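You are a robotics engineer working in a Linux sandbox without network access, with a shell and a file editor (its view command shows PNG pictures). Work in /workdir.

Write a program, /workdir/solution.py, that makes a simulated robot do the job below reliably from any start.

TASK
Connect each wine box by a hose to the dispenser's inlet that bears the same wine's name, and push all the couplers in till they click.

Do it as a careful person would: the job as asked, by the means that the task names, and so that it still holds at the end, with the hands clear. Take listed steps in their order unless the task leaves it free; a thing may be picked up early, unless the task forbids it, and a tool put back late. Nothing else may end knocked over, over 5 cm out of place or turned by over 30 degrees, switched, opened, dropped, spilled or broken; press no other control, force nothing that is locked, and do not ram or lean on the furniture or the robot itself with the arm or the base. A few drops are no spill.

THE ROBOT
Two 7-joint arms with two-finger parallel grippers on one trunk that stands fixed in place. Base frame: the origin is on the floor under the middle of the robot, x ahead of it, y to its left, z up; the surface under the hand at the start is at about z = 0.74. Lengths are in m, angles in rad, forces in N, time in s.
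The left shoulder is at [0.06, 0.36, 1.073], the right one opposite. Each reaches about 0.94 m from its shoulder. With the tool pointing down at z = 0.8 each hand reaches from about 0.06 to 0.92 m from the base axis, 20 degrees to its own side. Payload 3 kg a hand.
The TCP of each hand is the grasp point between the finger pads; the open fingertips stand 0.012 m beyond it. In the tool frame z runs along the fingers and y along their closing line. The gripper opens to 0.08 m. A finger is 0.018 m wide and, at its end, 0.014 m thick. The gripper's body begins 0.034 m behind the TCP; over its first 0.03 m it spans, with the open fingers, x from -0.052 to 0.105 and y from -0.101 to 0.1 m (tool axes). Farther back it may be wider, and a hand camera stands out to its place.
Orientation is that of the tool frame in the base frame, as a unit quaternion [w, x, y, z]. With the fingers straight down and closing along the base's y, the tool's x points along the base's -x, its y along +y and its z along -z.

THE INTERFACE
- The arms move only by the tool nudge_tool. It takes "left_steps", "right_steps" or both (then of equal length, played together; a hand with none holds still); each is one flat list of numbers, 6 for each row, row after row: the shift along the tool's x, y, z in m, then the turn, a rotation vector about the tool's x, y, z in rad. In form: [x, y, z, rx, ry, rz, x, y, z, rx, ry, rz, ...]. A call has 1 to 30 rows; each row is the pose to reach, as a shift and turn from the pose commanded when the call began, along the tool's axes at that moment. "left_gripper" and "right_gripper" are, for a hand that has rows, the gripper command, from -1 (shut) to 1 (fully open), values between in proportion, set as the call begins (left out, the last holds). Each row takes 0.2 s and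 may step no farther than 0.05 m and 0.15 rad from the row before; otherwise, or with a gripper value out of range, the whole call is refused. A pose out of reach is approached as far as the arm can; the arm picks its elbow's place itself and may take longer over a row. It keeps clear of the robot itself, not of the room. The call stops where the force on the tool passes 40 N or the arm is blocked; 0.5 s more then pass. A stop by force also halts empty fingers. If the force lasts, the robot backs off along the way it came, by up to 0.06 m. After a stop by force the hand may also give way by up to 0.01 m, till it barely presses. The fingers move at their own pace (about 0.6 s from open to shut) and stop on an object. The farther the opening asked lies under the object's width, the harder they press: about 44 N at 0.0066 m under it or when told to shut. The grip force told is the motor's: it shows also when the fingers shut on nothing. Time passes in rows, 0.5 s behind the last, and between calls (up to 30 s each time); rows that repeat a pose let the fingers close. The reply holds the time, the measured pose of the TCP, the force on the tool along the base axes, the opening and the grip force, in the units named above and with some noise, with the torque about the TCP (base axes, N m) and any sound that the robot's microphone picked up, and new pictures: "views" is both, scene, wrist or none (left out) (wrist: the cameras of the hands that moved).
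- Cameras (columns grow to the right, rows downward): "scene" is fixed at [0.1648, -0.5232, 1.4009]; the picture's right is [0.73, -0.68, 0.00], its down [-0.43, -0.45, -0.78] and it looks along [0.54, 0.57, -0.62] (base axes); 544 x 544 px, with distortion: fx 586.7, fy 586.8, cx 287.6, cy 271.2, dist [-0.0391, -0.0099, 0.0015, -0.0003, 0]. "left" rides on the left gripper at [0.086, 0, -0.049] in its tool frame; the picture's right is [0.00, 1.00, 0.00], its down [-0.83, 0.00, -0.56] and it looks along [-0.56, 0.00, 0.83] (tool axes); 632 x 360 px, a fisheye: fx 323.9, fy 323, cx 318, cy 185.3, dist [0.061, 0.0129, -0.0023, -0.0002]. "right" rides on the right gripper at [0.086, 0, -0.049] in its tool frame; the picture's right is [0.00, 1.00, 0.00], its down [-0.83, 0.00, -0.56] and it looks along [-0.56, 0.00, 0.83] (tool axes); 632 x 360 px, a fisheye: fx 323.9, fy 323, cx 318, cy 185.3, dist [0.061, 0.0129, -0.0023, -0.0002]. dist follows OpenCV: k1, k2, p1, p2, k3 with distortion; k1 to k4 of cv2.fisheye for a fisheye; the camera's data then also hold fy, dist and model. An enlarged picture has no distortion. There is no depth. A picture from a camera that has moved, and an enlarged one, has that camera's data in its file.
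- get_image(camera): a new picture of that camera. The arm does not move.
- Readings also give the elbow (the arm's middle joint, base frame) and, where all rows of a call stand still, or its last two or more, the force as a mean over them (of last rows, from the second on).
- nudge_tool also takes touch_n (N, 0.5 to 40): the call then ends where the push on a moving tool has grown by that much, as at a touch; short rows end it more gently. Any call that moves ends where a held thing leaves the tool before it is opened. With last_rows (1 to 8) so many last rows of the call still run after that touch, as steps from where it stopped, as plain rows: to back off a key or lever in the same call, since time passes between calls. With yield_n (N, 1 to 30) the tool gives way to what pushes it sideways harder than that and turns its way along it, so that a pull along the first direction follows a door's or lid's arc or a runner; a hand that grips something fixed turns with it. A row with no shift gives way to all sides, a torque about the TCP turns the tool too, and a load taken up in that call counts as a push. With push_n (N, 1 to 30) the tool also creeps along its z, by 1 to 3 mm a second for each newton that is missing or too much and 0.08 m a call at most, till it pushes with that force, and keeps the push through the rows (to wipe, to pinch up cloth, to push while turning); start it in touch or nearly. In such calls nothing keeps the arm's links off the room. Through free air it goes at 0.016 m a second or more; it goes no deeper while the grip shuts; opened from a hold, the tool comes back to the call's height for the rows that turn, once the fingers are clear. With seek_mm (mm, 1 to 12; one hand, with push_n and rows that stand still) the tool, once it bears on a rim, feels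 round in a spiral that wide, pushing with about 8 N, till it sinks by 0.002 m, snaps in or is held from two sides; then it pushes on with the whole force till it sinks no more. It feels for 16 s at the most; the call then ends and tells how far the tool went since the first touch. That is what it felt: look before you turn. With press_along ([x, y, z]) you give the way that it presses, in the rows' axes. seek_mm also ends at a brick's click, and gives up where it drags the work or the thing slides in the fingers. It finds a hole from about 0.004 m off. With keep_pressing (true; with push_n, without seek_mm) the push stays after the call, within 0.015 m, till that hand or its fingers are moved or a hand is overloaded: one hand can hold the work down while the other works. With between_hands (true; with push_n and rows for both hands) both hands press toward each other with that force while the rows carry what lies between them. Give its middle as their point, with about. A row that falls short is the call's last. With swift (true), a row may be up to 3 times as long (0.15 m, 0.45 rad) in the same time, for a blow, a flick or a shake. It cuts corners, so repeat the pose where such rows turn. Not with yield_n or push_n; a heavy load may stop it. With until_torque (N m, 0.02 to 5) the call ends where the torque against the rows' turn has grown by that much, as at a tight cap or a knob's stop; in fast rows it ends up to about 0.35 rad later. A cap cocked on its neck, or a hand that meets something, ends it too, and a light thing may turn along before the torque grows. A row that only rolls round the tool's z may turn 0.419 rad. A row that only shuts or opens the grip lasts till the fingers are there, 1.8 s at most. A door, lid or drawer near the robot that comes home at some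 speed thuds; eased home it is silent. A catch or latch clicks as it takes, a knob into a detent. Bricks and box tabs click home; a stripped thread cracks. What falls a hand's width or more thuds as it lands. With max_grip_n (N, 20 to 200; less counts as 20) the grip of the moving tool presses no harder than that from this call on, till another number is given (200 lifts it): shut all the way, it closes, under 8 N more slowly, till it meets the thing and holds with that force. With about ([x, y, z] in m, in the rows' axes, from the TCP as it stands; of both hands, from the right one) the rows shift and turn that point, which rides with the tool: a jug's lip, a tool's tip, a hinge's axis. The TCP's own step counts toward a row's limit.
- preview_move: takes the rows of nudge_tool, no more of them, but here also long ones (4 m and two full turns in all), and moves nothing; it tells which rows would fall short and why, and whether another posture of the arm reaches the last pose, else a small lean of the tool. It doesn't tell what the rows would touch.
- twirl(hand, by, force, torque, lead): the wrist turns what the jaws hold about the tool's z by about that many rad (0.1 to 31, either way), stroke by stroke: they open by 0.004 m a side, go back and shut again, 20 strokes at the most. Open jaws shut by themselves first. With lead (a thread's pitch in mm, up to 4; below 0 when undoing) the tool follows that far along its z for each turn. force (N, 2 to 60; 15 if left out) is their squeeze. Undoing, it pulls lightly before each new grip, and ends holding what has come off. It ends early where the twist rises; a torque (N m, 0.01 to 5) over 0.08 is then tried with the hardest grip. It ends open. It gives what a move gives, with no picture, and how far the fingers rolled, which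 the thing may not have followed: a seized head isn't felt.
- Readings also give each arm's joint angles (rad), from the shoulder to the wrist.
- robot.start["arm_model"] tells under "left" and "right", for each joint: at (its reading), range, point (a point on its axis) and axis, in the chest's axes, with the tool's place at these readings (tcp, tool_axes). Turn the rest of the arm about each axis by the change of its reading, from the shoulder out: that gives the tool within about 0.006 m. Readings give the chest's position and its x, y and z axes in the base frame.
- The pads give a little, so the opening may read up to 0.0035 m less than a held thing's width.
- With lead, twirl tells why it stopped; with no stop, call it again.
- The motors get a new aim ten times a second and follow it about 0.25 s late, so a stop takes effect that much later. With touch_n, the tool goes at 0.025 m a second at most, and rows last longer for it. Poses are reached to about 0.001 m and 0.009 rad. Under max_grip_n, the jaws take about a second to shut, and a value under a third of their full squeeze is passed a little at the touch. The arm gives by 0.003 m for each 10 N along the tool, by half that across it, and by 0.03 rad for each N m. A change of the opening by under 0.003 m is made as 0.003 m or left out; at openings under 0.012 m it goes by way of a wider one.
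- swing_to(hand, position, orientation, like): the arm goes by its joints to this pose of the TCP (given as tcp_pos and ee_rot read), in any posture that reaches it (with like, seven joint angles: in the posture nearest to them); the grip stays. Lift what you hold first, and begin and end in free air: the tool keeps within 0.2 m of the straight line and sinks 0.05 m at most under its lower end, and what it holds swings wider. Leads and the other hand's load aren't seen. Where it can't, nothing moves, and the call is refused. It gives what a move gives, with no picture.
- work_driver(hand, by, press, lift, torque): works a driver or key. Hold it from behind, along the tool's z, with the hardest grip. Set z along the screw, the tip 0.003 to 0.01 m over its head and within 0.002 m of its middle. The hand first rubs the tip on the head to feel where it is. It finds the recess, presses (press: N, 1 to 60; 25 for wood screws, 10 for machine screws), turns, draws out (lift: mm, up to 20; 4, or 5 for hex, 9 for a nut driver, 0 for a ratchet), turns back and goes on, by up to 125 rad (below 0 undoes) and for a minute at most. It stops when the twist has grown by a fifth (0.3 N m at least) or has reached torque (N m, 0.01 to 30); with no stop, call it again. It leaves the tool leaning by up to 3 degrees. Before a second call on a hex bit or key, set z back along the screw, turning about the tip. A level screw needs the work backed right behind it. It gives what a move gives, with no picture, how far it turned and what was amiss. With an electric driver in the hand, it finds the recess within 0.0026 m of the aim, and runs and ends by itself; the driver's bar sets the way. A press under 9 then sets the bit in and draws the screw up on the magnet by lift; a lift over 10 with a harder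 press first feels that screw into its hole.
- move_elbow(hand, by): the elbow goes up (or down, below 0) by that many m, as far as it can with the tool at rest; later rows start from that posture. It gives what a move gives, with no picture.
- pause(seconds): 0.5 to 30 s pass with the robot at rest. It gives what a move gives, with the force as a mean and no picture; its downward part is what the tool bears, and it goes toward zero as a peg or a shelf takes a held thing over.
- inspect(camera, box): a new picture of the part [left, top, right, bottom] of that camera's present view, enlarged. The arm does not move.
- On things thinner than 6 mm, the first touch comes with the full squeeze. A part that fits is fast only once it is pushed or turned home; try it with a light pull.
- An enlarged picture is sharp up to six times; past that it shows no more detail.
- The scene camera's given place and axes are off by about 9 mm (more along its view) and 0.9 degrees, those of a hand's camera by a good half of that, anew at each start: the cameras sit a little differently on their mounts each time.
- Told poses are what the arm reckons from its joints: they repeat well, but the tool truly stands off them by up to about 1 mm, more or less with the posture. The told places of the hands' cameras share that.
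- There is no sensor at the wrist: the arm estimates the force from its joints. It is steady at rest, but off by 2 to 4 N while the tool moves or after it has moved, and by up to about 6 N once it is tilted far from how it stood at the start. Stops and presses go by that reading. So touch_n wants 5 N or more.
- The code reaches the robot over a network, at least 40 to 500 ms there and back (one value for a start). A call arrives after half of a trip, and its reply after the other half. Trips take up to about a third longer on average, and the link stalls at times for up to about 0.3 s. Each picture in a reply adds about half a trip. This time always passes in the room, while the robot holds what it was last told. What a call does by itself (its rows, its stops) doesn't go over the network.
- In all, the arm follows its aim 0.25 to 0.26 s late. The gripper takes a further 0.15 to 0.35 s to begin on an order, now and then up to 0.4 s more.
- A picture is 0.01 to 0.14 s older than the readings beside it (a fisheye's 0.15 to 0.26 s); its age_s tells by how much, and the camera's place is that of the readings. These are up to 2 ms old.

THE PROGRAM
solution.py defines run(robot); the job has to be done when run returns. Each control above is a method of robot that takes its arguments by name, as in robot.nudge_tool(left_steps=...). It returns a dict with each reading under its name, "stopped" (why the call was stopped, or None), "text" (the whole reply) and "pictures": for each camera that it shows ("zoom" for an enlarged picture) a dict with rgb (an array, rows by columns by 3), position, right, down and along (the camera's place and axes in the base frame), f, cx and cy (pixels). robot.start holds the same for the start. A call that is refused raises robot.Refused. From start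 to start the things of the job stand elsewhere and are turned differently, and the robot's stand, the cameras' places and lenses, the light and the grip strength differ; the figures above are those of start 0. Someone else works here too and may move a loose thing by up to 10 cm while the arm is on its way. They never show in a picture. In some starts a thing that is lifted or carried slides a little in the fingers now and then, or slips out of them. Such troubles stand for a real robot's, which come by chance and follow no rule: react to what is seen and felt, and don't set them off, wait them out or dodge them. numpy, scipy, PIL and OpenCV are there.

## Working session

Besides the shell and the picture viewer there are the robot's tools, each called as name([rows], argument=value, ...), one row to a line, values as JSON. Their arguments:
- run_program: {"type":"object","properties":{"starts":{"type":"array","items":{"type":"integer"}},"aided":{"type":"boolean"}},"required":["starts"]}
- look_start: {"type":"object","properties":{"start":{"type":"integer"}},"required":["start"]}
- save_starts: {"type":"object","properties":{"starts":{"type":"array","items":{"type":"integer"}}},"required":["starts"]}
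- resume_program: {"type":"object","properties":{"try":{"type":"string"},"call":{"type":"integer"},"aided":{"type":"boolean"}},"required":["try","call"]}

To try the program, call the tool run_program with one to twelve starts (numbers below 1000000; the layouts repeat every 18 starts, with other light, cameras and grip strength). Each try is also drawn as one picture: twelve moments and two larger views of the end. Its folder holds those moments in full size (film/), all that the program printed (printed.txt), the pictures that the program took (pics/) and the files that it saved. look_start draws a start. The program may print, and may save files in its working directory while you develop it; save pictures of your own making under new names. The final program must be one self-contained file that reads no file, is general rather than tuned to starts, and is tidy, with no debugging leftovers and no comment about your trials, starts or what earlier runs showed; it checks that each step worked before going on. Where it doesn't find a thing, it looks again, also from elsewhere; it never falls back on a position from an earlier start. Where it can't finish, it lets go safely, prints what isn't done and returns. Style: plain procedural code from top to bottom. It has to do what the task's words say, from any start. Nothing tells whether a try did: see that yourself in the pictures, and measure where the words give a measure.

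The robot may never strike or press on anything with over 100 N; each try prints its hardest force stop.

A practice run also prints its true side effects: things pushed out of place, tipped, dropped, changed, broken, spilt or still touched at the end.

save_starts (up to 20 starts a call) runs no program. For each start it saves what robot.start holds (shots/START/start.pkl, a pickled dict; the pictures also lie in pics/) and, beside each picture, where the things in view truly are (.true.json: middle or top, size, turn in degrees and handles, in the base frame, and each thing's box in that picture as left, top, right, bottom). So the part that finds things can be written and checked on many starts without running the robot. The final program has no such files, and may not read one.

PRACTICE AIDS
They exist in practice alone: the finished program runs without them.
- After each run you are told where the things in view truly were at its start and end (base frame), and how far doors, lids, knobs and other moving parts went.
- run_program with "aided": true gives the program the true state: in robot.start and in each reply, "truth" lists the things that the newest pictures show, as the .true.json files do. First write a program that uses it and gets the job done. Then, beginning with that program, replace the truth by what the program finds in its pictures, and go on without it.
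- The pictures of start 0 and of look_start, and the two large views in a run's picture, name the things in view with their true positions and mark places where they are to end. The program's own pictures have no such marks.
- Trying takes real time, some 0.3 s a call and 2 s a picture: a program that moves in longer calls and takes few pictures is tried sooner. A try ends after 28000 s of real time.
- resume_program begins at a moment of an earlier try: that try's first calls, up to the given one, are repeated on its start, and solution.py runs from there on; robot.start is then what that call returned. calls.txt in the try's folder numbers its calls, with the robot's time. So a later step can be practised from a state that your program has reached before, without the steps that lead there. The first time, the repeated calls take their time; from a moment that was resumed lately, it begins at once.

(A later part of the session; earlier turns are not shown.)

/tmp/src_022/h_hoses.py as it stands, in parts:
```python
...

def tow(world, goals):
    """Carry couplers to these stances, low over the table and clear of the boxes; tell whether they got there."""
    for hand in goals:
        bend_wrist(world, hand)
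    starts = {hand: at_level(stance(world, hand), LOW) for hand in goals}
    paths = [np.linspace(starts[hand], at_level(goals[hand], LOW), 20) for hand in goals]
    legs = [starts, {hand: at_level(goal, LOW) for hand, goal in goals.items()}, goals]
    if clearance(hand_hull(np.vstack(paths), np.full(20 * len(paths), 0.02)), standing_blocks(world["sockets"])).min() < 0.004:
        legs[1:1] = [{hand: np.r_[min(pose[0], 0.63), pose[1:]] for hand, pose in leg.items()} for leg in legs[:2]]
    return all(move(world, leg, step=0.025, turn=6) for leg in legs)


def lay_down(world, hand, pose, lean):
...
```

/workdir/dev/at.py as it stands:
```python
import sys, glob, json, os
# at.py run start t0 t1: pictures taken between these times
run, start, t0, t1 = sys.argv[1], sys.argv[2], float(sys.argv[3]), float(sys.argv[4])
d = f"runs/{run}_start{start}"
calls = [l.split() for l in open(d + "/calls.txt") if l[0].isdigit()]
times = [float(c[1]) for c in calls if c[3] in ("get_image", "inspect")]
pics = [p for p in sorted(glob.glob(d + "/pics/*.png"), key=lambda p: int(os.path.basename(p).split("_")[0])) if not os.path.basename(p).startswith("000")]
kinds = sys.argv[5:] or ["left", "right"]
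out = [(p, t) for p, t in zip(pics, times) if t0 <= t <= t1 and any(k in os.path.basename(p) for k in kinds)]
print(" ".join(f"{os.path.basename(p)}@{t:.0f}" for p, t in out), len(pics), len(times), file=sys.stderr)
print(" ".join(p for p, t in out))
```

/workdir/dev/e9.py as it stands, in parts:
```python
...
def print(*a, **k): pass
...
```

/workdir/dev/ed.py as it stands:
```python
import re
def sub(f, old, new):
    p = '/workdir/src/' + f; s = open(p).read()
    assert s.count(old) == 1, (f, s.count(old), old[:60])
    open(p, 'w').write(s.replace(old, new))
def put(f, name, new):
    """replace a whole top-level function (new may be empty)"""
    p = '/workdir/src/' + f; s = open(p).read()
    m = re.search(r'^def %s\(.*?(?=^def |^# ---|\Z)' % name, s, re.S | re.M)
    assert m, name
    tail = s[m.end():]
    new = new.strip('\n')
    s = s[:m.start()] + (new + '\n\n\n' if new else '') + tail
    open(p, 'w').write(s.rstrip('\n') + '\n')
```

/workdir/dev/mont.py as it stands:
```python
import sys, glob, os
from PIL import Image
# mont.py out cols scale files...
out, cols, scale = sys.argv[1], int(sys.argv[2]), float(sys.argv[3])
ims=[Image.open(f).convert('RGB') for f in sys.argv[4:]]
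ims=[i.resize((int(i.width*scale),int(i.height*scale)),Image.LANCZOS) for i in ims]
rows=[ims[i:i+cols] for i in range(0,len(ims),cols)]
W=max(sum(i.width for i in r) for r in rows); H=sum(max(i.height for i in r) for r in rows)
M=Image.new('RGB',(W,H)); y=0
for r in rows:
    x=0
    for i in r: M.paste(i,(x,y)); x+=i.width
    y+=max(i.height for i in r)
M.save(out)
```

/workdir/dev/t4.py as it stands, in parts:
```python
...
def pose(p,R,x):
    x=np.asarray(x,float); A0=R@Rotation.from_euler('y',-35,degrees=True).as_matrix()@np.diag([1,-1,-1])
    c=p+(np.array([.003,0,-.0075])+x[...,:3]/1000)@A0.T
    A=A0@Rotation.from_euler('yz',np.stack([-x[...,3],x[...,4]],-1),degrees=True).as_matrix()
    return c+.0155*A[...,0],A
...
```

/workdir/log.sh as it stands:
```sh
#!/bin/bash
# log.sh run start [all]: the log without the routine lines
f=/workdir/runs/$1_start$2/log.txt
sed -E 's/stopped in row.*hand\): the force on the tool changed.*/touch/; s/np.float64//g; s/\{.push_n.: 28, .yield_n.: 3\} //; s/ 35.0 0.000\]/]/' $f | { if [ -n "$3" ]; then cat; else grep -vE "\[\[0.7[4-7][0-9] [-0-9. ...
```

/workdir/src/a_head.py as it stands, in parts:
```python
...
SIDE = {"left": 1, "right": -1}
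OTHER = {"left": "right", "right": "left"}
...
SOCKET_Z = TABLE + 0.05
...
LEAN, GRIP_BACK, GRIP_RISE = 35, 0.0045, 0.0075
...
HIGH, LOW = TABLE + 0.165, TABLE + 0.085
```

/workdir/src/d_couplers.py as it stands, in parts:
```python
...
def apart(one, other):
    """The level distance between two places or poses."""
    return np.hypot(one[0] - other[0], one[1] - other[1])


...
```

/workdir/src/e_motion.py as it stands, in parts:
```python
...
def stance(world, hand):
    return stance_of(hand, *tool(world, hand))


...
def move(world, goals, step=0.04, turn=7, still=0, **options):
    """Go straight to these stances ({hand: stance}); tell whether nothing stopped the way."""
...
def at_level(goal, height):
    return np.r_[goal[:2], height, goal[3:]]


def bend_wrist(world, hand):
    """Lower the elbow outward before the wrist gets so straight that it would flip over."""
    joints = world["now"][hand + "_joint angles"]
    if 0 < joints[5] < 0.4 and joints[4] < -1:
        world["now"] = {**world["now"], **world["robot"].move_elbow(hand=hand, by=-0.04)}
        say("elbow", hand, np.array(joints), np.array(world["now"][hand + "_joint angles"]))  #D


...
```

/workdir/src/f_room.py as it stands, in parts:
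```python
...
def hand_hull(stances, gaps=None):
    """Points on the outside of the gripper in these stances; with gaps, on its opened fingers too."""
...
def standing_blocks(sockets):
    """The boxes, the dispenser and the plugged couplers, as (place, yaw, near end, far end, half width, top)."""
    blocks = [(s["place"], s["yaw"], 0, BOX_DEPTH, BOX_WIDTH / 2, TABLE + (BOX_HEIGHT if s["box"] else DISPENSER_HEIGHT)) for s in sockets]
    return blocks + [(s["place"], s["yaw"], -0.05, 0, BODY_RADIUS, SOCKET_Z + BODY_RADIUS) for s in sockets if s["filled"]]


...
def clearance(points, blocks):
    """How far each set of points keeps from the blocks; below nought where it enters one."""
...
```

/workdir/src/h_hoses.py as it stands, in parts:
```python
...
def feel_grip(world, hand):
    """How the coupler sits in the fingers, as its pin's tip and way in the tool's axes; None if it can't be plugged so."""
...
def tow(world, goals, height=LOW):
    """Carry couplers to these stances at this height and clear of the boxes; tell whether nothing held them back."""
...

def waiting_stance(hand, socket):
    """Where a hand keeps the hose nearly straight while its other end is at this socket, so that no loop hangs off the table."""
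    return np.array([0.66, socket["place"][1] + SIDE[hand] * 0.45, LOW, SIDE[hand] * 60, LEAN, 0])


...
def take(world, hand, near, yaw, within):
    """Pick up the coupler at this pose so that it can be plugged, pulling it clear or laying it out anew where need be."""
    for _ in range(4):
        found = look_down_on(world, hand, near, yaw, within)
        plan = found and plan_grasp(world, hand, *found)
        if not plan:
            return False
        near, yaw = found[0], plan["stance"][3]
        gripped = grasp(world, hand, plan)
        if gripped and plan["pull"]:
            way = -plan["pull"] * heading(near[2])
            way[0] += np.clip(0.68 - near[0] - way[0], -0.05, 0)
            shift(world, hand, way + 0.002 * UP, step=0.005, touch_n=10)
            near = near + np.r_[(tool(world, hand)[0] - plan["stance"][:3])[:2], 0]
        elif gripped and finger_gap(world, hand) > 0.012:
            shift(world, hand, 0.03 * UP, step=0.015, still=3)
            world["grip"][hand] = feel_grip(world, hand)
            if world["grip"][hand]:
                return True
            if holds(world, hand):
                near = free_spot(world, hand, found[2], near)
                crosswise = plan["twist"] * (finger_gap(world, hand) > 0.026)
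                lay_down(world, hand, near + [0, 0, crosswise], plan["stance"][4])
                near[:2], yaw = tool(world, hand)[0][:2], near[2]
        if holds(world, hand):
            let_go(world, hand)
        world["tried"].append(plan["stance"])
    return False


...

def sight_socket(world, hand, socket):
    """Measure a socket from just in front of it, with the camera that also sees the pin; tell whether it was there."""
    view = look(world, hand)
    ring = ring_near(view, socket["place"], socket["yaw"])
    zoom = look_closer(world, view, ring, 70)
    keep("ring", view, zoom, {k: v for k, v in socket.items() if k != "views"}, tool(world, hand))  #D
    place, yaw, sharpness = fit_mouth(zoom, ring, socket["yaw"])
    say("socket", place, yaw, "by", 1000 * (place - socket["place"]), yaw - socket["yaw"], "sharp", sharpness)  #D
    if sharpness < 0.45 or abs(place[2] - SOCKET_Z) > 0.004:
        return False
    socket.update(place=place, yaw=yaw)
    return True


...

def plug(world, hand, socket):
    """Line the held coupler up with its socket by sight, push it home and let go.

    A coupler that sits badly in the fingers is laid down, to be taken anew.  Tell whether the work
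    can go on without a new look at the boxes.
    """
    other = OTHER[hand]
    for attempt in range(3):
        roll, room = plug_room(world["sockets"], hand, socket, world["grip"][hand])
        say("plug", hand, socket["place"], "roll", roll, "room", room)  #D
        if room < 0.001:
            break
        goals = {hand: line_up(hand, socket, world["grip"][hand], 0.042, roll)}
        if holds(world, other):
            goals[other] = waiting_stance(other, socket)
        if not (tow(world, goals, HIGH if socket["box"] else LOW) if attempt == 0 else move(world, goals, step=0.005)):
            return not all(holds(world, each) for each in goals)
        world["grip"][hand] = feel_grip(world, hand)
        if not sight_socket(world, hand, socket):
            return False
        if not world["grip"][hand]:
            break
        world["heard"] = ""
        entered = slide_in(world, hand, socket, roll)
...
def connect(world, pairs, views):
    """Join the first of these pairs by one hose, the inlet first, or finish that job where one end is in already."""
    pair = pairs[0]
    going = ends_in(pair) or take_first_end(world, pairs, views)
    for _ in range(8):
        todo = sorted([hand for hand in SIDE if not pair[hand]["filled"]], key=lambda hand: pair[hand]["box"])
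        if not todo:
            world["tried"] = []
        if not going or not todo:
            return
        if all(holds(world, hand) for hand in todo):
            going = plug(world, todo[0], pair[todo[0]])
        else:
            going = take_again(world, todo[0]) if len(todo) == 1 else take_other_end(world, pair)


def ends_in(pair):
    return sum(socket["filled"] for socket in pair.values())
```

```bash
cd /workdir && python3 dev/at.py 030 125 100 280 left right | head -40; cd runs/030_start125/film && python3 /workdir/dev/mont.py /tmp/m.png 3 1 03_95s.png 04_121s.png 05_154s.png 06_207s.png 07_259s.png 08_326s.png
```

```text
runs/030_start125/pics/060_left.png runs/030_start125/pics/061_right.png runs/030_start125/pics/065_left.png runs/030_start125/pics/080_left.png runs/030_start125/pics/093_right.png runs/030_start125/pics/095_right.png runs/030_start125/pics/097_right.png runs/030_start125/pics/100_right.png runs/030_start125/pics/102_right.png runs/030_start125/pics/104_right.png runs/030_start125/pics/117_right.png runs/030_start125/pics/133_left.png runs/030_start125/pics/147_left.png runs/030_start125/pics/148_right.png runs/030_start125/pics/150_left.png runs/030_start125/pics/151_right.png060_left.png@106 061_right.png@107 065_left.png@113 080_left.png@144 093_right.png@170 095_right.png@172 097_right.png@175 100_right.png@177 102_right.png@180 104_right.png@184 117_right.png@211 133_left.png@253 147_left.png@274 148_right.png@274 150_left.png@279 151_right.png@279 94 94
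```

View /tmp/m.png

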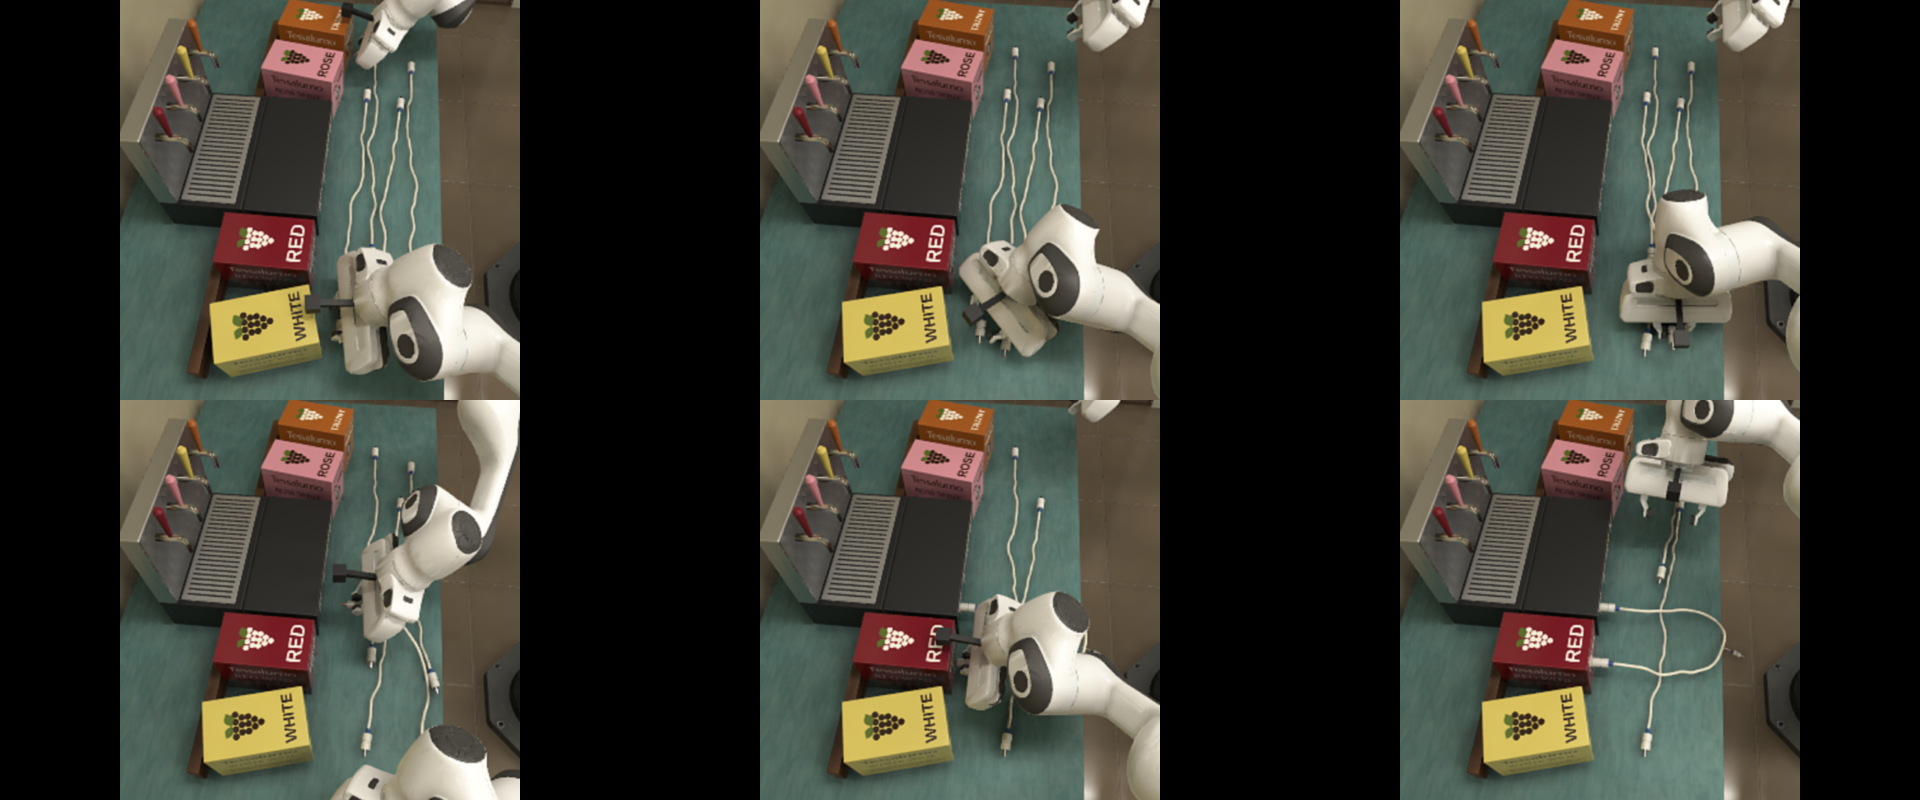

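```bash
cd /workdir/runs/030_start125 && python3 /workdir/dev/mont.py /tmp/m.png 3 1 pics/060_left.png pics/080_left.png pics/093_right.png pics/102_right.png pics/104_right.png pics/117_right.png; python3 -c "
from PIL import Image
im=Image.open('film/06_207s.png'); print(im.size); im.resize((1200,1200),Image.LANCZOS).save('/tmp/a.png')"; W=200 /workdir/log.sh 030 125 all | awk '$1>=190 && $1<=256' | cut -c1-220
```

```text
(640, 400)
  193 landed [0.132 0.373 -0.200]
  197 grip right tip [33.7 -3.5 -13.8] way [-5.3 0.054] match 0.455 free 19.7 gap 16.8
  197 plug right [0.790 0.106 0.790] roll 0 room 0.017
  209 grip right tip [34.6 -3.5 -14.1] way [-5.2 0.421] match 0.515 free 20.6 gap 16.4
  209 socket [0.791 0.105 0.790] 0.127 by [0.803 -0.606 0.347] 0.127 sharp 0.575
  217    ! right [[0.760 0.104 0.805 5.1 34.6 -0.042]] touch
  217 slid -4.1 [-1.0 0.400 0.400]
  220    ! right [[0.772 0.105 0.805 5.4 31.4 0.041]]  [heard: snap] []
  220 push short -15.1 [5.4 31.4 0.041] [-24.3 0.000 1.6] heard: snap
  228 plug left [0.788 0.228 0.790] roll 0 room 0.018
  251    ! left [[0.716 0.226 0.798 0.725 34.1 0.018]]  [heard: thud, thud] []
  251 grip left tip [31.8 -0.371 -7.8] way [0.251 1.2] match 0.562 free 17.5 gap 16.4
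  251 socket [0.788 0.227 0.790] 0.324 by [-0.155 -1.2 0.098] -1.2 sharp 0.642
```

View /tmp/m.png

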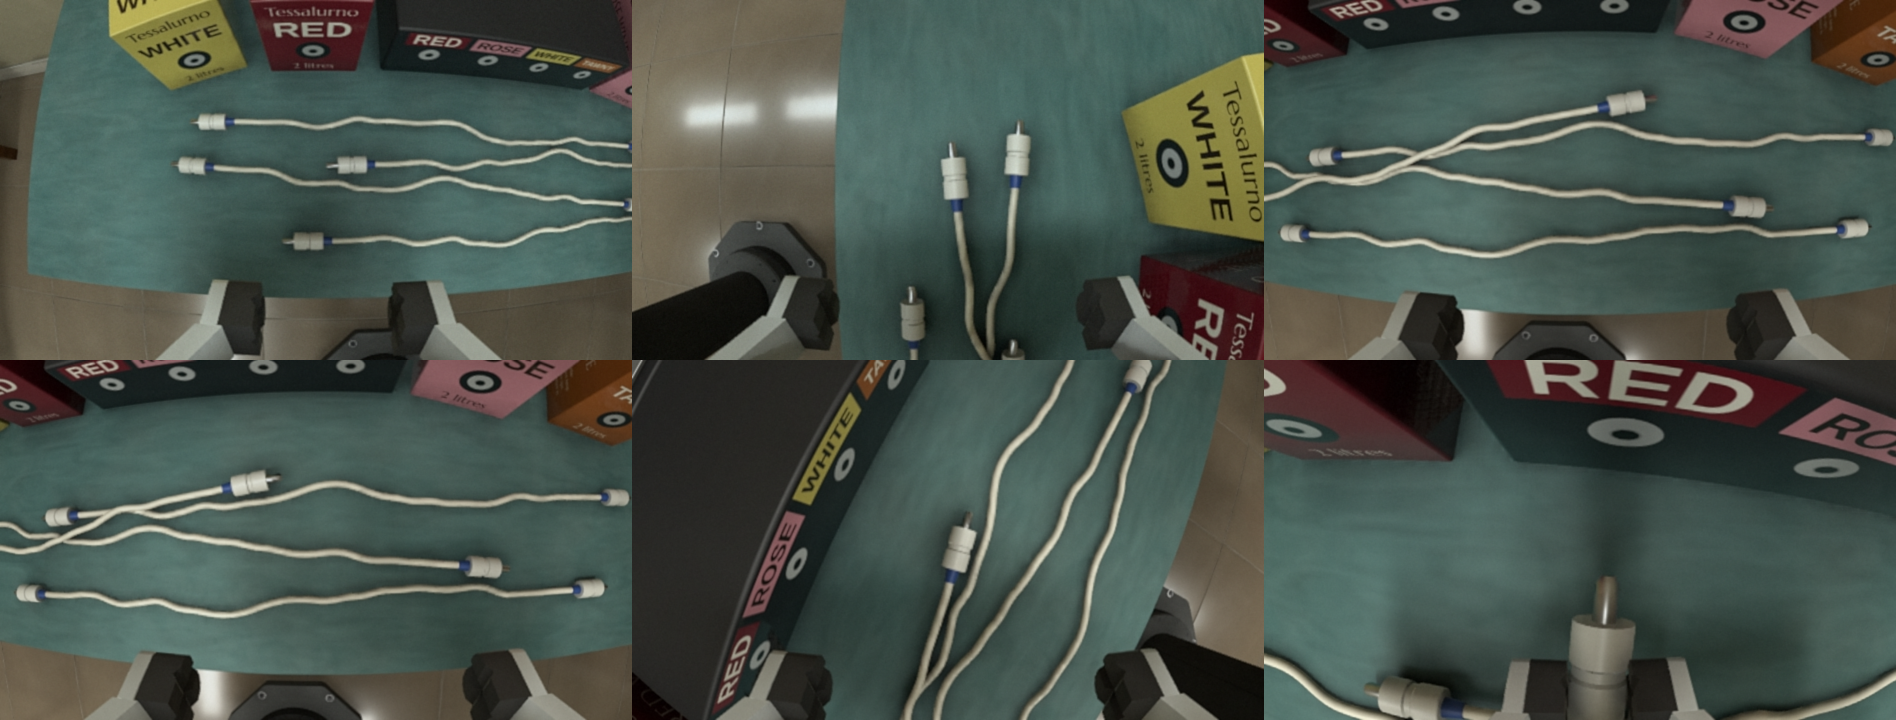

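View /tmp/a.png

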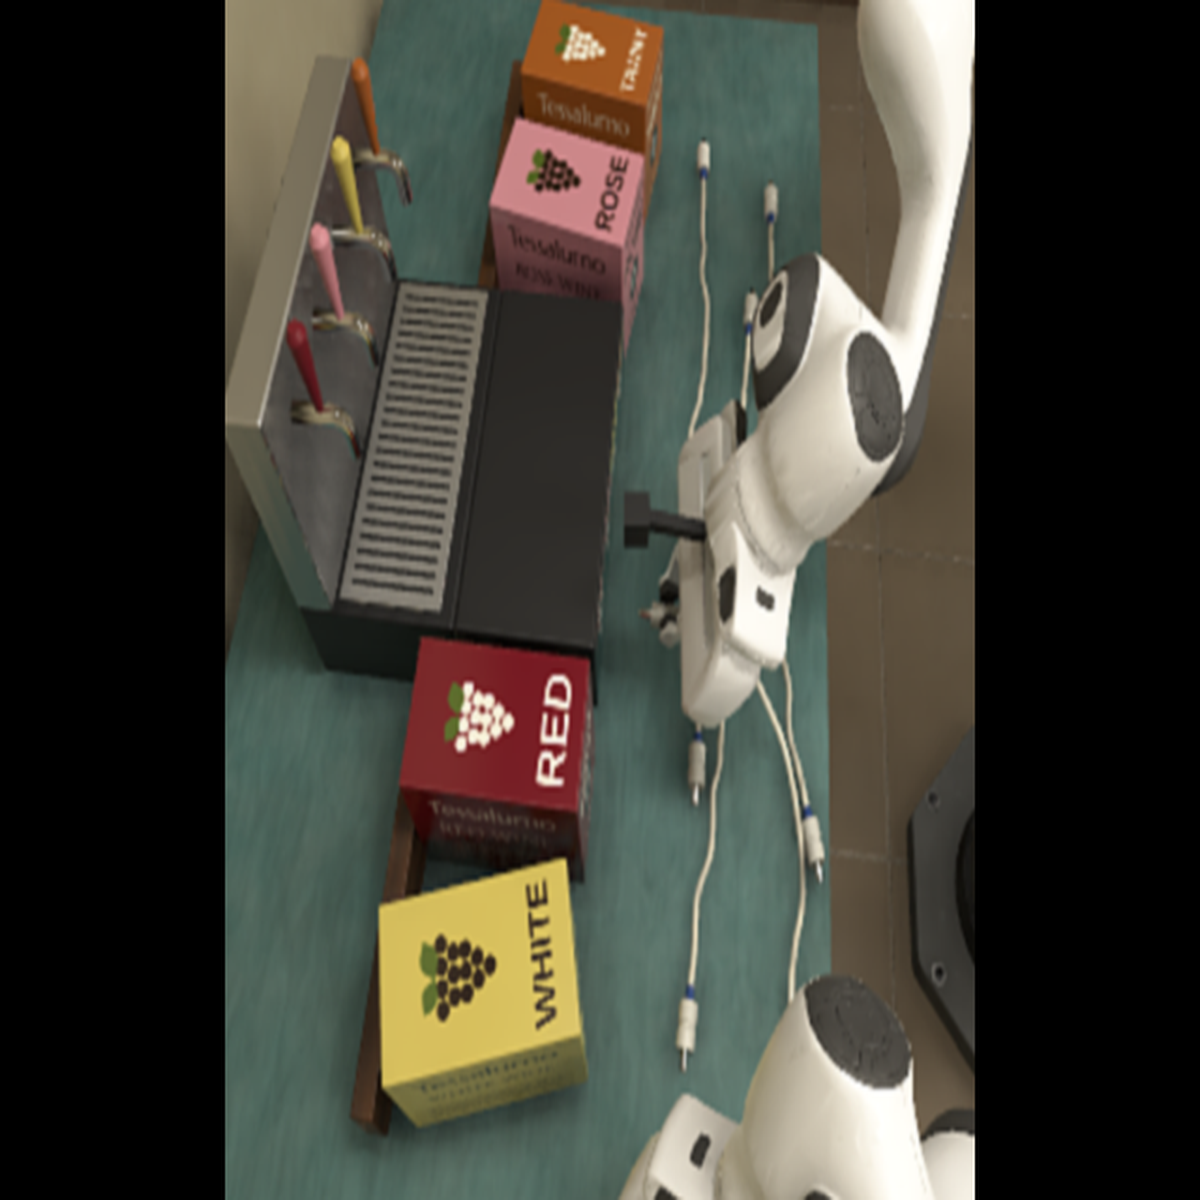

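```bash
cd /workdir && for d in runs/02[6-9]_* runs/030_*; do echo "== $d"; grep -a offers $d/log.txt | python3 -c "
import sys,re
for l in sys.stdin:
    c=re.findall(r\"'([lr])', \[(-?\d+), (-?\d+)\]\",l)
    if not c: c=re.findall(r'([lr]) \[(-?\d+) (-?\d+)\]',l)
    print('   ',' '.join(f'{h}({x},{y})' for h,x,y in c))
"; done 2>&1 | head -130
```

```text
== runs/026_start108
    l(56,28) l(63,40) l(72,37) r(60,-31) r(68,-29) r(64,-19) l(74,30)
    r(68,-29) r(64,-19) l(63,40) l(74,30)
    r(66,-22) r(63,-19) l(63,41) l(68,35)
    l(63,41) r(62,-19)
== runs/026_start113
    l(60,29) l(66,18) l(73,21) r(57,-39) r(64,-38) r(68,-39) r(63,-30) l(58,20)
    r(57,-39) r(64,-38) r(68,-39) l(56,20) l(66,18)
    r(64,-38) r(68,-40) l(66,18)
    l(66,18) r(68,-40)
    l(72,22) l(63,30) r(69,-28) r(72,22)
    l(63,30) l(72,22) r(69,-28) r(72,22)
== runs/026_start114
    l(60,30) l(71,41) l(67,41) r(59,-29) r(73,-18) r(65,-26) l(68,33) r(63,-19)
    r(73,-18) r(65,-26) r(63,-19) l(71,41) l(67,41) l(68,33)
    r(65,-26) r(63,-19) l(67,41) l(68,33)
    l(67,41) r(63,-19)
== runs/026_start115
    l(57,35) l(61,27) l(71,46) r(56,-24) r(71,-31) r(65,-36) l(69,23) r(72,-13)
    r(71,-31) r(65,-36) r(72,-13) l(61,27) l(71,46) l(69,23)
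    r(59,-29) r(72,-13) l(71,46) l(70,27)
    l(71,46) r(72,-13)
== runs/026_start116
    l(58,24) l(68,27) l(64,44) l(74,40) r(67,-15) r(72,-31) r(65,-35) r(75,-19)
    r(67,-15) r(73,-31) r(75,-19) l(64,44) l(74,40) l(68,28)
    r(73,-31) l(74,40) l(68,28)
    l(74,27) r(68,-30)
    l(71,26) r(67,-31)
    l(71,26) r(67,-31)
    l(71,26) r(67,-31)
    l(71,26) r(67,-31)
== runs/026_start117
    l(56,22) l(61,21) l(67,29) r(63,-38) r(66,-30) r(70,-25)
    r(63,-38) r(66,-30) r(70,-25) l(62,21) l(67,29)
    r(66,-30) l(67,29)
    r(70,-25)
    l(74,22) r(61,-35) r(70,-20)
    r(61,-23)
    r(63,-18) r(61,-23)
    l(63,-18) r(63,-18) r(61,-23)
== runs/027_start113
== runs/028_start113
    l(66,18) r(68,-39)
== runs/029_start116
    l(74,27) r(68,-30)
== runs/030_start118
    l(58,35) r(73,-26) r(60,-24) l(67,41) l(69,33) l(59,22) r(68,-37) r(65,-18)
    r(73,-26) r(68,-37) r(65,-18) l(67,41) l(69,33) l(55,21)
    r(68,-37) l(54,21) l(67,41)
    l(67,41) r(61,-18)
== runs/030_start119
    l(69,37) r(57,-19) l(66,29) r(73,-30) l(65,42) l(74,20) r(66,-38) r(63,-17)
    r(65,-25) r(73,-30) r(63,-17) l(65,42) l(66,34) l(66,29)
    r(74,-40) l(66,18) r(63,-17) l(65,42)
    l(65,42) r(62,-17)
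== runs/030_start120
    l(70,40) r(74,-19) l(64,36) l(60,44) r(67,-23) r(61,-31) r(65,-15) l(58,28)
    r(67,-23) r(65,-15) r(61,-31) l(64,36) l(60,44) l(60,28)
    r(61,-31) r(65,-15) l(60,28) l(60,44)
    l(60,44) r(63,-15)
== runs/030_start121
    l(70,40) l(67,33) r(71,-19) l(58,19) r(67,-27) r(63,-41) l(63,34) r(57,-25)
    r(67,-27) r(63,-41) r(57,-25) l(56,19) l(65,33) l(63,34)
    r(63,-40) l(56,19) r(54,-23) l(63,34)
    l(66,35) r(50,-20)
== runs/030_start123
    l(71,44) l(57,30) r(72,-15) r(56,-30) l(69,23) r(63,-36) l(63,36) r(62,-23)
    r(56,-30) r(63,-36) l(66,23) r(62,-23) l(63,36)
    r(63,-37) l(66,23) r(62,-23) l(63,36)
    l(63,36) r(57,-22)
== runs/030_start124
    l(74,38) l(59,30) r(74,-21) r(57,-28) l(67,24) r(65,-36) l(56,42) r(61,-17)
    r(57,-28) r(65,-35) r(61,-17) l(59,30) l(67,24) l(56,42)
    r(65,-36) l(67,24) r(61,-19) l(56,40)
    l(56,40) r(57,-19)
== runs/030_start125
    l(72,34) r(70,-41) l(59,23) l(68,19) r(60,-36) r(71,-25) l(67,36) r(63,-23)
    r(70,-40) r(63,-23) l(68,36) l(68,18)
    r(63,-23) l(68,36)
    
    
    
    
    
    
    
== runs/030_start135
    l(56,22) r(70,-25) l(76,34) r(56,-38) l(61,21) r(63,-38) l(67,30) r(66,-30)
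    r(70,-25) r(66,-30) r(63,-38) l(76,34) l(67,30) l(61,21)
    r(63,-38) r(66,-30) l(61,21) l(67,29)
    l(67,29) r(66,-30)
```

```bash
cd /workdir && cat dev/mkresume.py dev/debug.py build.sh; cat dev/resume.py | head -60; cat src/g_boxes.py
```

```text
# mkresume.py RUN_startS nfilled: a main that starts with a known world
exec(open('/workdir/dev/t10.py').read())
run, n = sys.argv[1], int(sys.argv[2])
w, v = world_of(run)
for s in w['sockets']:
    if s['box']: s['place'] = s['place'] + max(way_to_rail(w, s), 0) * heading(s['yaw'])
for p in unfinished(w)[:n]:
    for s in p.values(): s['filled'] = True
S = [dict(place=s['place'].round(4).tolist(), yaw=float(s['yaw']), box=bool(s['box']), filled=s['filled']) for s in w['sockets']]
P = [{h: [i for i, t in enumerate(w['sockets']) if t is s][0] for h, s in p.items()} for p in w['pairs']]
main = open('/workdir/src/z_main.py').read()
main = main.replace('    views = first_look(world)\n', f'''    world["mount"] = {{h: np.array(m) for h, m in {dict((h, m.tolist()) for h, m in w['mount'].items())}.items()}}
    world["sockets"] = [dict(s, place=np.array(s["place"])) for s in {S}]
    views = look_over(world)
''').replace('pair_by_name(world["sockets"])', f'[{{h: world["sockets"][i] for h, i in p.items()}} for p in {P}]').replace('range(WINES + 6)', f'range({sys.argv[3] if len(sys.argv) > 3 else 3})')
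open('/workdir/dev/resume.py', 'w').write(main)


import pickle
np.set_printoptions(precision=3, suppress=True, linewidth=200)
DEBUG = {"calls": 0, "n": 0, "clock": 0, "log": open("log.txt", "w")}
def fmt(a):
    if isinstance(a, (float, np.floating)): return "%.3f" % a if abs(a) < 1 else "%.1f" % a
    if isinstance(a, np.ndarray) and a.ndim == 1: return "[" + " ".join(fmt(float(v)) for v in a) + "]"
    if isinstance(a, list): return "[" + " ".join(fmt(v) for v in a) + "]"
    if isinstance(a, tuple): return "(" + " ".join(fmt(v) for v in a) + ")"
    return str(a)
def say(*a):
    print("%5.0f" % DEBUG["clock"], *[fmt(v) for v in a], file=DEBUG["log"], flush=True)
def keep(name, *things):
    DEBUG["n"] += 1
    things = [dict(t, rgb=t["rgb"].astype(np.uint8)) if isinstance(t, dict) and "rgb" in t else t for t in things]
    pickle.dump(things, open("%s%03d.pkl" % (name, DEBUG["n"]), "wb"))
def trace(world, rows, options, reply):
    DEBUG["clock"] = reply["clock"]
    heard = [l for l in reply["text"].splitlines() if l.startswith("heard")]
    short = [l[38:] for l in reply["text"].splitlines() if "short" in l]
    if reply["stopped"] or heard or short:
        say("   !", *rows, [stance(world, h) for h in rows], (reply["stopped"] or "")[:70], heard, [l[:110] for l in short])
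#!/bin/bash
# build.sh dev [main file] | final
cd /workdir
if [ "$1" = final ]; then cat src/*.py | grep -v '#D$' > solution.py
else cat src/[a-y]_*.py dev/debug.py ${2:-src/z_main.py} > solution.py; fi
python3 -m py_compile solution.py && wc -l solution.py


# ---------------------------------------------------------------- the job

def plugging_turn(world, pair):
    """Half-done pairs come first, then short loops near the middle, so that later hoses have few of them to get past."""
    middle = np.mean([s["place"][1] for s in world["sockets"] if not s["box"]])
    left, right = (socket["place"][1] - middle for socket in pair.values())
    return left - right + 0.2 * abs(left + right) - ends_in(pair)


def unfinished(world):
    return sorted([pair for pair in world["pairs"] if ends_in(pair) < 2], key=lambda pair: plugging_turn(world, pair))


def run(robot):
    world = {"robot": robot, "now": robot.start, "heard": "", "mount": {hand: np.zeros(6) for hand in SIDE},
             "sockets": [], "pairs": [], "grip": {}, "held_at": {}, "spare": [], "tried": []}
    world["mount"] = {h: np.array(m) for h, m in {'left': [-0.001320273608993855, -0.0005889235685405703, 0.003128036044402648, 0.0057317087017987, 0.0011878629392004197, 0.003789525120692064], 'right': [0.002542352039690789, 0.0003954929349612308, 0.0074838430458213055, -0.00175239932127685, -0.006935110250481523, -0.002104204635782171]}.items()}
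    world["sockets"] = [dict(s, place=np.array(s["place"])) for s in [{'place': [0.789, -0.309, 0.79], 'yaw': 1.0, 'box': True, 'filled': True}, {'place': [0.7882, 0.2635, 0.79], 'yaw': -2.0, 'box': True, 'filled': True}, {'place': [0.7895, -0.1795, 0.79], 'yaw': -2.0, 'box': True, 'filled': True}, {'place': [0.7895, -0.0549, 0.79], 'yaw': 0.0, 'box': False, 'filled': True}, {'place': [0.7897, 0.0151, 0.79], 'yaw': 0.0, 'box': False, 'filled': False}, {'place': [0.7899, 0.0849, 0.79], 'yaw': 0.0, 'box': False, 'filled': True}, {'place': [0.7899, 0.1545, 0.79], 'yaw': 0.0, 'box': False, 'filled': True}, {'place': [0.7908, 0.4087, 0.79], 'yaw': -0.5, 'box': True, 'filled': False}]]
    views = look_over(world)
    if views is None:
        print("Not done: I could not find all boxes and inlets, so no hose is connected.")
        return
    world["pairs"] = [{h: world["sockets"][i] for h, i in p.items()} for p in [{'left': 3, 'right': 0}, {'left': 1, 'right': 6}, {'left': 5, 'right': 2}, {'left': 7, 'right': 4}]]
    for _ in range(3):
        try:
            views = settle_boxes(world, views)
            say("=== pair", [s["place"][1] for s in unfinished(world)[0].values()])  #D
            connect(world, unfinished(world), views)
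        except robot.Refused as refusal:
            print("A move was refused:", refusal)
        for hand in SIDE:
            put_aside(world, hand)
        views = look_over(world)
        update_sockets(world, views)
        if not unfinished(world):
            print("Done: every box is connected to its inlet, and each coupler has clicked.")
            return
    for pair in unfinished(world):
        box = next(socket for socket in pair.values() if socket["box"])
        print(f"Not done: the box at y = {box['place'][1]:.2f} m is not connected to its inlet.")


# ---------------------------------------------------------------- the table and the boxes

def overview(hand):
    return mirrored(hand, 0.59, 0.22, TABLE + 0.26, 0, 40)


def look_from(world, x, y, height, yaw, lean):
    """One picture from each hand, the left one in this stance and the right one in its mirror image."""
    hover(world, {hand: mirrored(hand, x, y, TABLE + height, yaw, lean) for hand in SIDE}, still=3)
    return [look(world, hand) for hand in SIDE]


def first_look(world):
    """Calibrate the cameras and find all sockets, looking from more places while some are missing."""
    views = [make_view(world["robot"].start["pictures"][hand], hand, np.zeros(6)) for hand in SIDE]
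    for place in ((0.58, 0.16, 0.22, 180, -10), (0.6, 0.28, 0.165, 180, -25), (0.6, 0.3, 0.22, 120, 10)):
        views += look_from(world, *place)
    for x, y in ((0.58, 0.26), (0.58, 0.15), (0.55, 0.36)):
        views += look_over(world) + look_from(world, x, y, 0.2, 0, 55)
        calibrate(world, views)
        world["sockets"] = locate_sockets(views[8:], 2)
        if sorted(socket["box"] for socket in world["sockets"]) == [False] * WINES + [True] * WINES:
            return views[-4:-2]
    return None


def look_over(world):
    hover(world, {hand: overview(hand) for hand in SIDE})
    for hand in SIDE:
        reset_posture(world, hand)
    move(world, {hand: overview(hand) for hand in SIDE}, still=3)
    return [look(world, hand) for hand in SIDE]


def update_sockets(world, views):
    """Follow the boxes that have moved, and note sockets that are open again."""
    open_now = locate_sockets(views, 1)
    for box in (True, False):
        known = [socket for socket in world["sockets"] if socket["box"] == box]
        seen = [socket for socket in open_now if socket["box"] == box]
        gaps = np.reshape([apart(k["place"], s["place"]) + 0.02 * k["filled"] for k in known for s in seen], (len(known), -1))
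        for i, j in zip(*linear_sum_assignment(gaps)):
            if gaps[i, j] < (0.13 if box and not known[i]["filled"] else 0.03):
                known[i].update(place=seen[j]["place"], yaw=seen[j]["yaw"], filled=False)


def lying_couplers(world, views):
    """The couplers that lie on the table, each from the view that sees it most nearly from above."""
    taken = [s["place"] - 0.015 * heading(s["yaw"]) for s in world["sockets"] if s["filled"]]
    taken += [tool(world, hand)[0] - GRIP_RISE * UP for hand in SIDE if holds(world, hand)]
    sights = [(view, pose) for view in views for pose in find_couplers(view)]
    couplers = []
    for view, pose in sorted(sights, key=lambda sight: apart(sight[0]["place"], sight[1])):
        middle = np.r_[pose[:2], TABLE + BODY_RADIUS]
        on_a_face = clearance(middle[None], standing_blocks([{**s, "filled": False} for s in world["sockets"]])) < 0.003
        off_table = any(apart(at_height(view, middle, place[2]), place) < 0.018 for place in taken)
        if not on_a_face and not off_table and all(apart(pose, other) > 0.015 for other in couplers):
            couplers.append(pose)
    return couplers


def way_to_rail(world, box):
    """How far a box can slide along its length; the rail runs behind the dispenser."""
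    rail = np.median([s["place"][0] for s in world["sockets"] if not s["box"]]) + BOX_DEPTH
    ahead, aside, _ = heading(box["yaw"])
    return (rail - box["place"][0] - BOX_WIDTH / 2 * abs(aside)) / ahead - BOX_DEPTH


def turned(box, yaw):
    """The box after it has been turned toward square about its hindmost corner."""
    def corner(angle):
        return BOX_DEPTH * heading(angle) - np.sign(box["yaw"]) * BOX_WIDTH / 2 * heading(angle + 90)

    return {**box, "place": box["place"] + corner(box["yaw"]) - corner(yaw), "yaw": yaw}


def yaw_for_plugging(world, hand, box):
    """The box's yaw, or the nearest one at which its neighbours leave the hand room to plug it."""
    others = [s for s in world["sockets"] if s is not box]
    for yaw in np.linspace(box["yaw"], box["yaw"] / 3, 11):
        trial = turned(box, yaw)
        if plug_room(others + [trial], hand, trial)[1] > (0.005 if yaw == box["yaw"] else 0.011):
            break
    return yaw


def ease_box(world, box):
    """Ease a box back with two fingers as far as there is room, or turn it at the rail; tell whether it did."""
    hand = "left" if box["place"][1] > 0 else "right"
    along, yaw = heading(box["yaw"]), np.clip(box["yaw"], -10, 10)
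    touch = box["place"] + 0.012 * UP - (0.013 + 0.034 * abs(np.tan(np.radians(box["yaw"] - yaw)))) * along
    depths = np.arange(-0.02, max(way_to_rail(world, box), 0) + 0.001, 0.001)
    path = np.column_stack([touch + np.outer(depths, along), np.outer(np.ones_like(depths), [yaw, LEAN, 0])])
    others = standing_blocks([s for s in world["sockets"] if s is not box])
    depth = max(depths[np.cumprod(clearance(hand_hull(path), others) > 0.005) > 0], default=-1)
    settled = all(way_to_rail(world, s) < 0.006 for s in world["sockets"] if s["box"] and not s["filled"])
    aim = yaw_for_plugging(world, hand, box) if settled and depth > -0.002 else box["yaw"]
    if depth < 0.005 and aim == box["yaw"]:
        return False
    say("ease", hand, box["place"], box["yaw"], "depth", depth, "aim", aim)  #D
    hover(world, {hand: at_level(path[0], HIGH)}, **{hand + "_gripper": 0.0})
    arrived = move(world, {hand: path[0]}, step=0.02, touch_n=12)
    if arrived:
        move(world, {hand: np.r_[touch + (depth + 0.002) * along, yaw, LEAN, 0]}, step=0.003, touch_n=22)
        box["place"] = box["place"] + np.clip((tool(world, hand)[0] - touch) @ along, 0, max(depth, 0)) * along
        if aim != box["yaw"]:
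            swing_box(world, hand, box, aim)
    shift(world, hand, -0.02 * along)
    return arrived


def swing_box(world, hand, box, yaw):
    """Press a box against the rail and draw its front sideways till it stands at this yaw."""
    goal, along = turned(box, yaw), heading((box["yaw"] + yaw) / 2)
    aside = goal["place"] - box["place"]
    shares = np.r_[np.zeros(4), np.linspace(0, 1, 20), np.ones(4)]
    _, axes = tool(world, hand)
    rows = np.outer(shares, np.r_[(aside - (aside @ along) * along) @ axes, 0, 0, 0])
    nudge(world, {hand: rows}, push_n=17, press_along=(along @ axes).tolist())
    box.update(goal)


def settle_boxes(world, views):
    """Get the boxes that are still to be plugged against the rail; return pictures of the table as it then is."""
    for _ in range(4):
        update_sockets(world, views)
        boxes = [s for s in world["sockets"] if s["box"] and not s["filled"]]
        pushes = 0
        while pushes < 8 and any(ease_box(world, box) for box in sorted(boxes, key=lambda s: s["place"][0])):
            pushes += 1
        if not pushes:
            return views
        views = look_over(world)
    update_sockets(world, views)
    return views
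```

```bash
cd /workdir && cp -r src dev/src_030 && cat > /tmp/e.py <<'EOF'
exec(open('/workdir/dev/ed.py').read())
f='src/h_hoses.py'
put(f,'tow','''def tow(world, goals):
    """Carry couplers to these stances, off the table and clear of the boxes; tell whether nothing held them back."""
    for hand in goals:
        bend_wrist(world, hand)
    now = {hand: stance(world, hand) for hand in goals}
    legs = [{hand: at_level(pose, max(pose[2], LOW)) for hand, pose in leg.items()} for leg in (now, goals)]
    path = np.vstack([np.linspace(legs[0][hand], legs[1][hand], 20) for hand in goals])
    if clearance(hand_hull(path, np.full(len(path), 0.02)), standing_blocks(world["sockets"])).min() < 0.004:
        legs[1:1] = [{hand: np.r_[min(pose[0], 0.63), pose[1:]] for hand, pose in leg.items()} for leg in legs]
    legs = [leg for leg, last in zip(legs + [goals], [now] + legs) if any(np.abs(leg[hand] - last[hand]).max() > 0.003 for hand in goals)]
    return all(move(world, leg, step=0.025, turn=6, touch_n=12) for leg in legs)
''')
put(f,'waiting_stance','''def waiting_stance(hand, socket):
    """Where a hand keeps the hose nearly straight and off the table while its other end is at this socket."""
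    return np.array([0.66, socket["place"][1] + SIDE[hand] * 0.42, HIGH + 0.06, SIDE[hand] * 60, LEAN, 0])
''')
sub(f,'''def sight_socket(''','''def bring_up(world, goals, pair):
    """Carry the held ends to their stances.

    A loop that slid over the table would sweep spare hoses off it, so the second end comes down from high above.
    """
    if ends_in(pair):
        span = apart(pair["left"]["place"], pair["right"]["place"])
        height = SOCKET_Z + np.sqrt(max(0.42 ** 2 - span ** 2, 0.11 ** 2))
        if not tow(world, {hand: at_level(goal, height) for hand, goal in goals.items()}):
            return False
        world["robot"].get_image(camera="scene")  #D
    return tow(world, goals)


def sight_socket(''')
sub(f,'''def plug(world, hand, socket):''','''def plug(world, hand, pair):''')
sub(f,'''    other = OTHER[hand]
    for attempt in range(3):''','''    other, socket = OTHER[hand], pair[hand]
    for attempt in range(3):''')
sub(f,'''tow(world, goals, HIGH if socket["box"] else LOW) if''','''bring_up(world, goals, pair) if''')
sub(f,'''        world["grip"][hand] = feel_grip(world, hand)
        if not sight_socket''','''        world["robot"].get_image(camera="scene")  #D
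        world["grip"][hand] = feel_grip(world, hand)
        if not sight_socket''')
sub(f,'plug(world, todo[0], pair[todo[0]])','plug(world, todo[0], pair)')
EOF
python3 /tmp/e.py && ./build.sh dev
```

```text
Traceback (most recent call last):
  File "/tmp/e.py", line 3, in <module>
    put(f,'tow','''def tow(world, goals):
    ~~~^^^^^^^^^^^^^^^^^^^^^^^^^^^^^^^^^^
  File "<string>", line 8, in put
FileNotFoundError: [Errno 2] No such file or directory: '/workdir/src/src/h_hoses.py'
```

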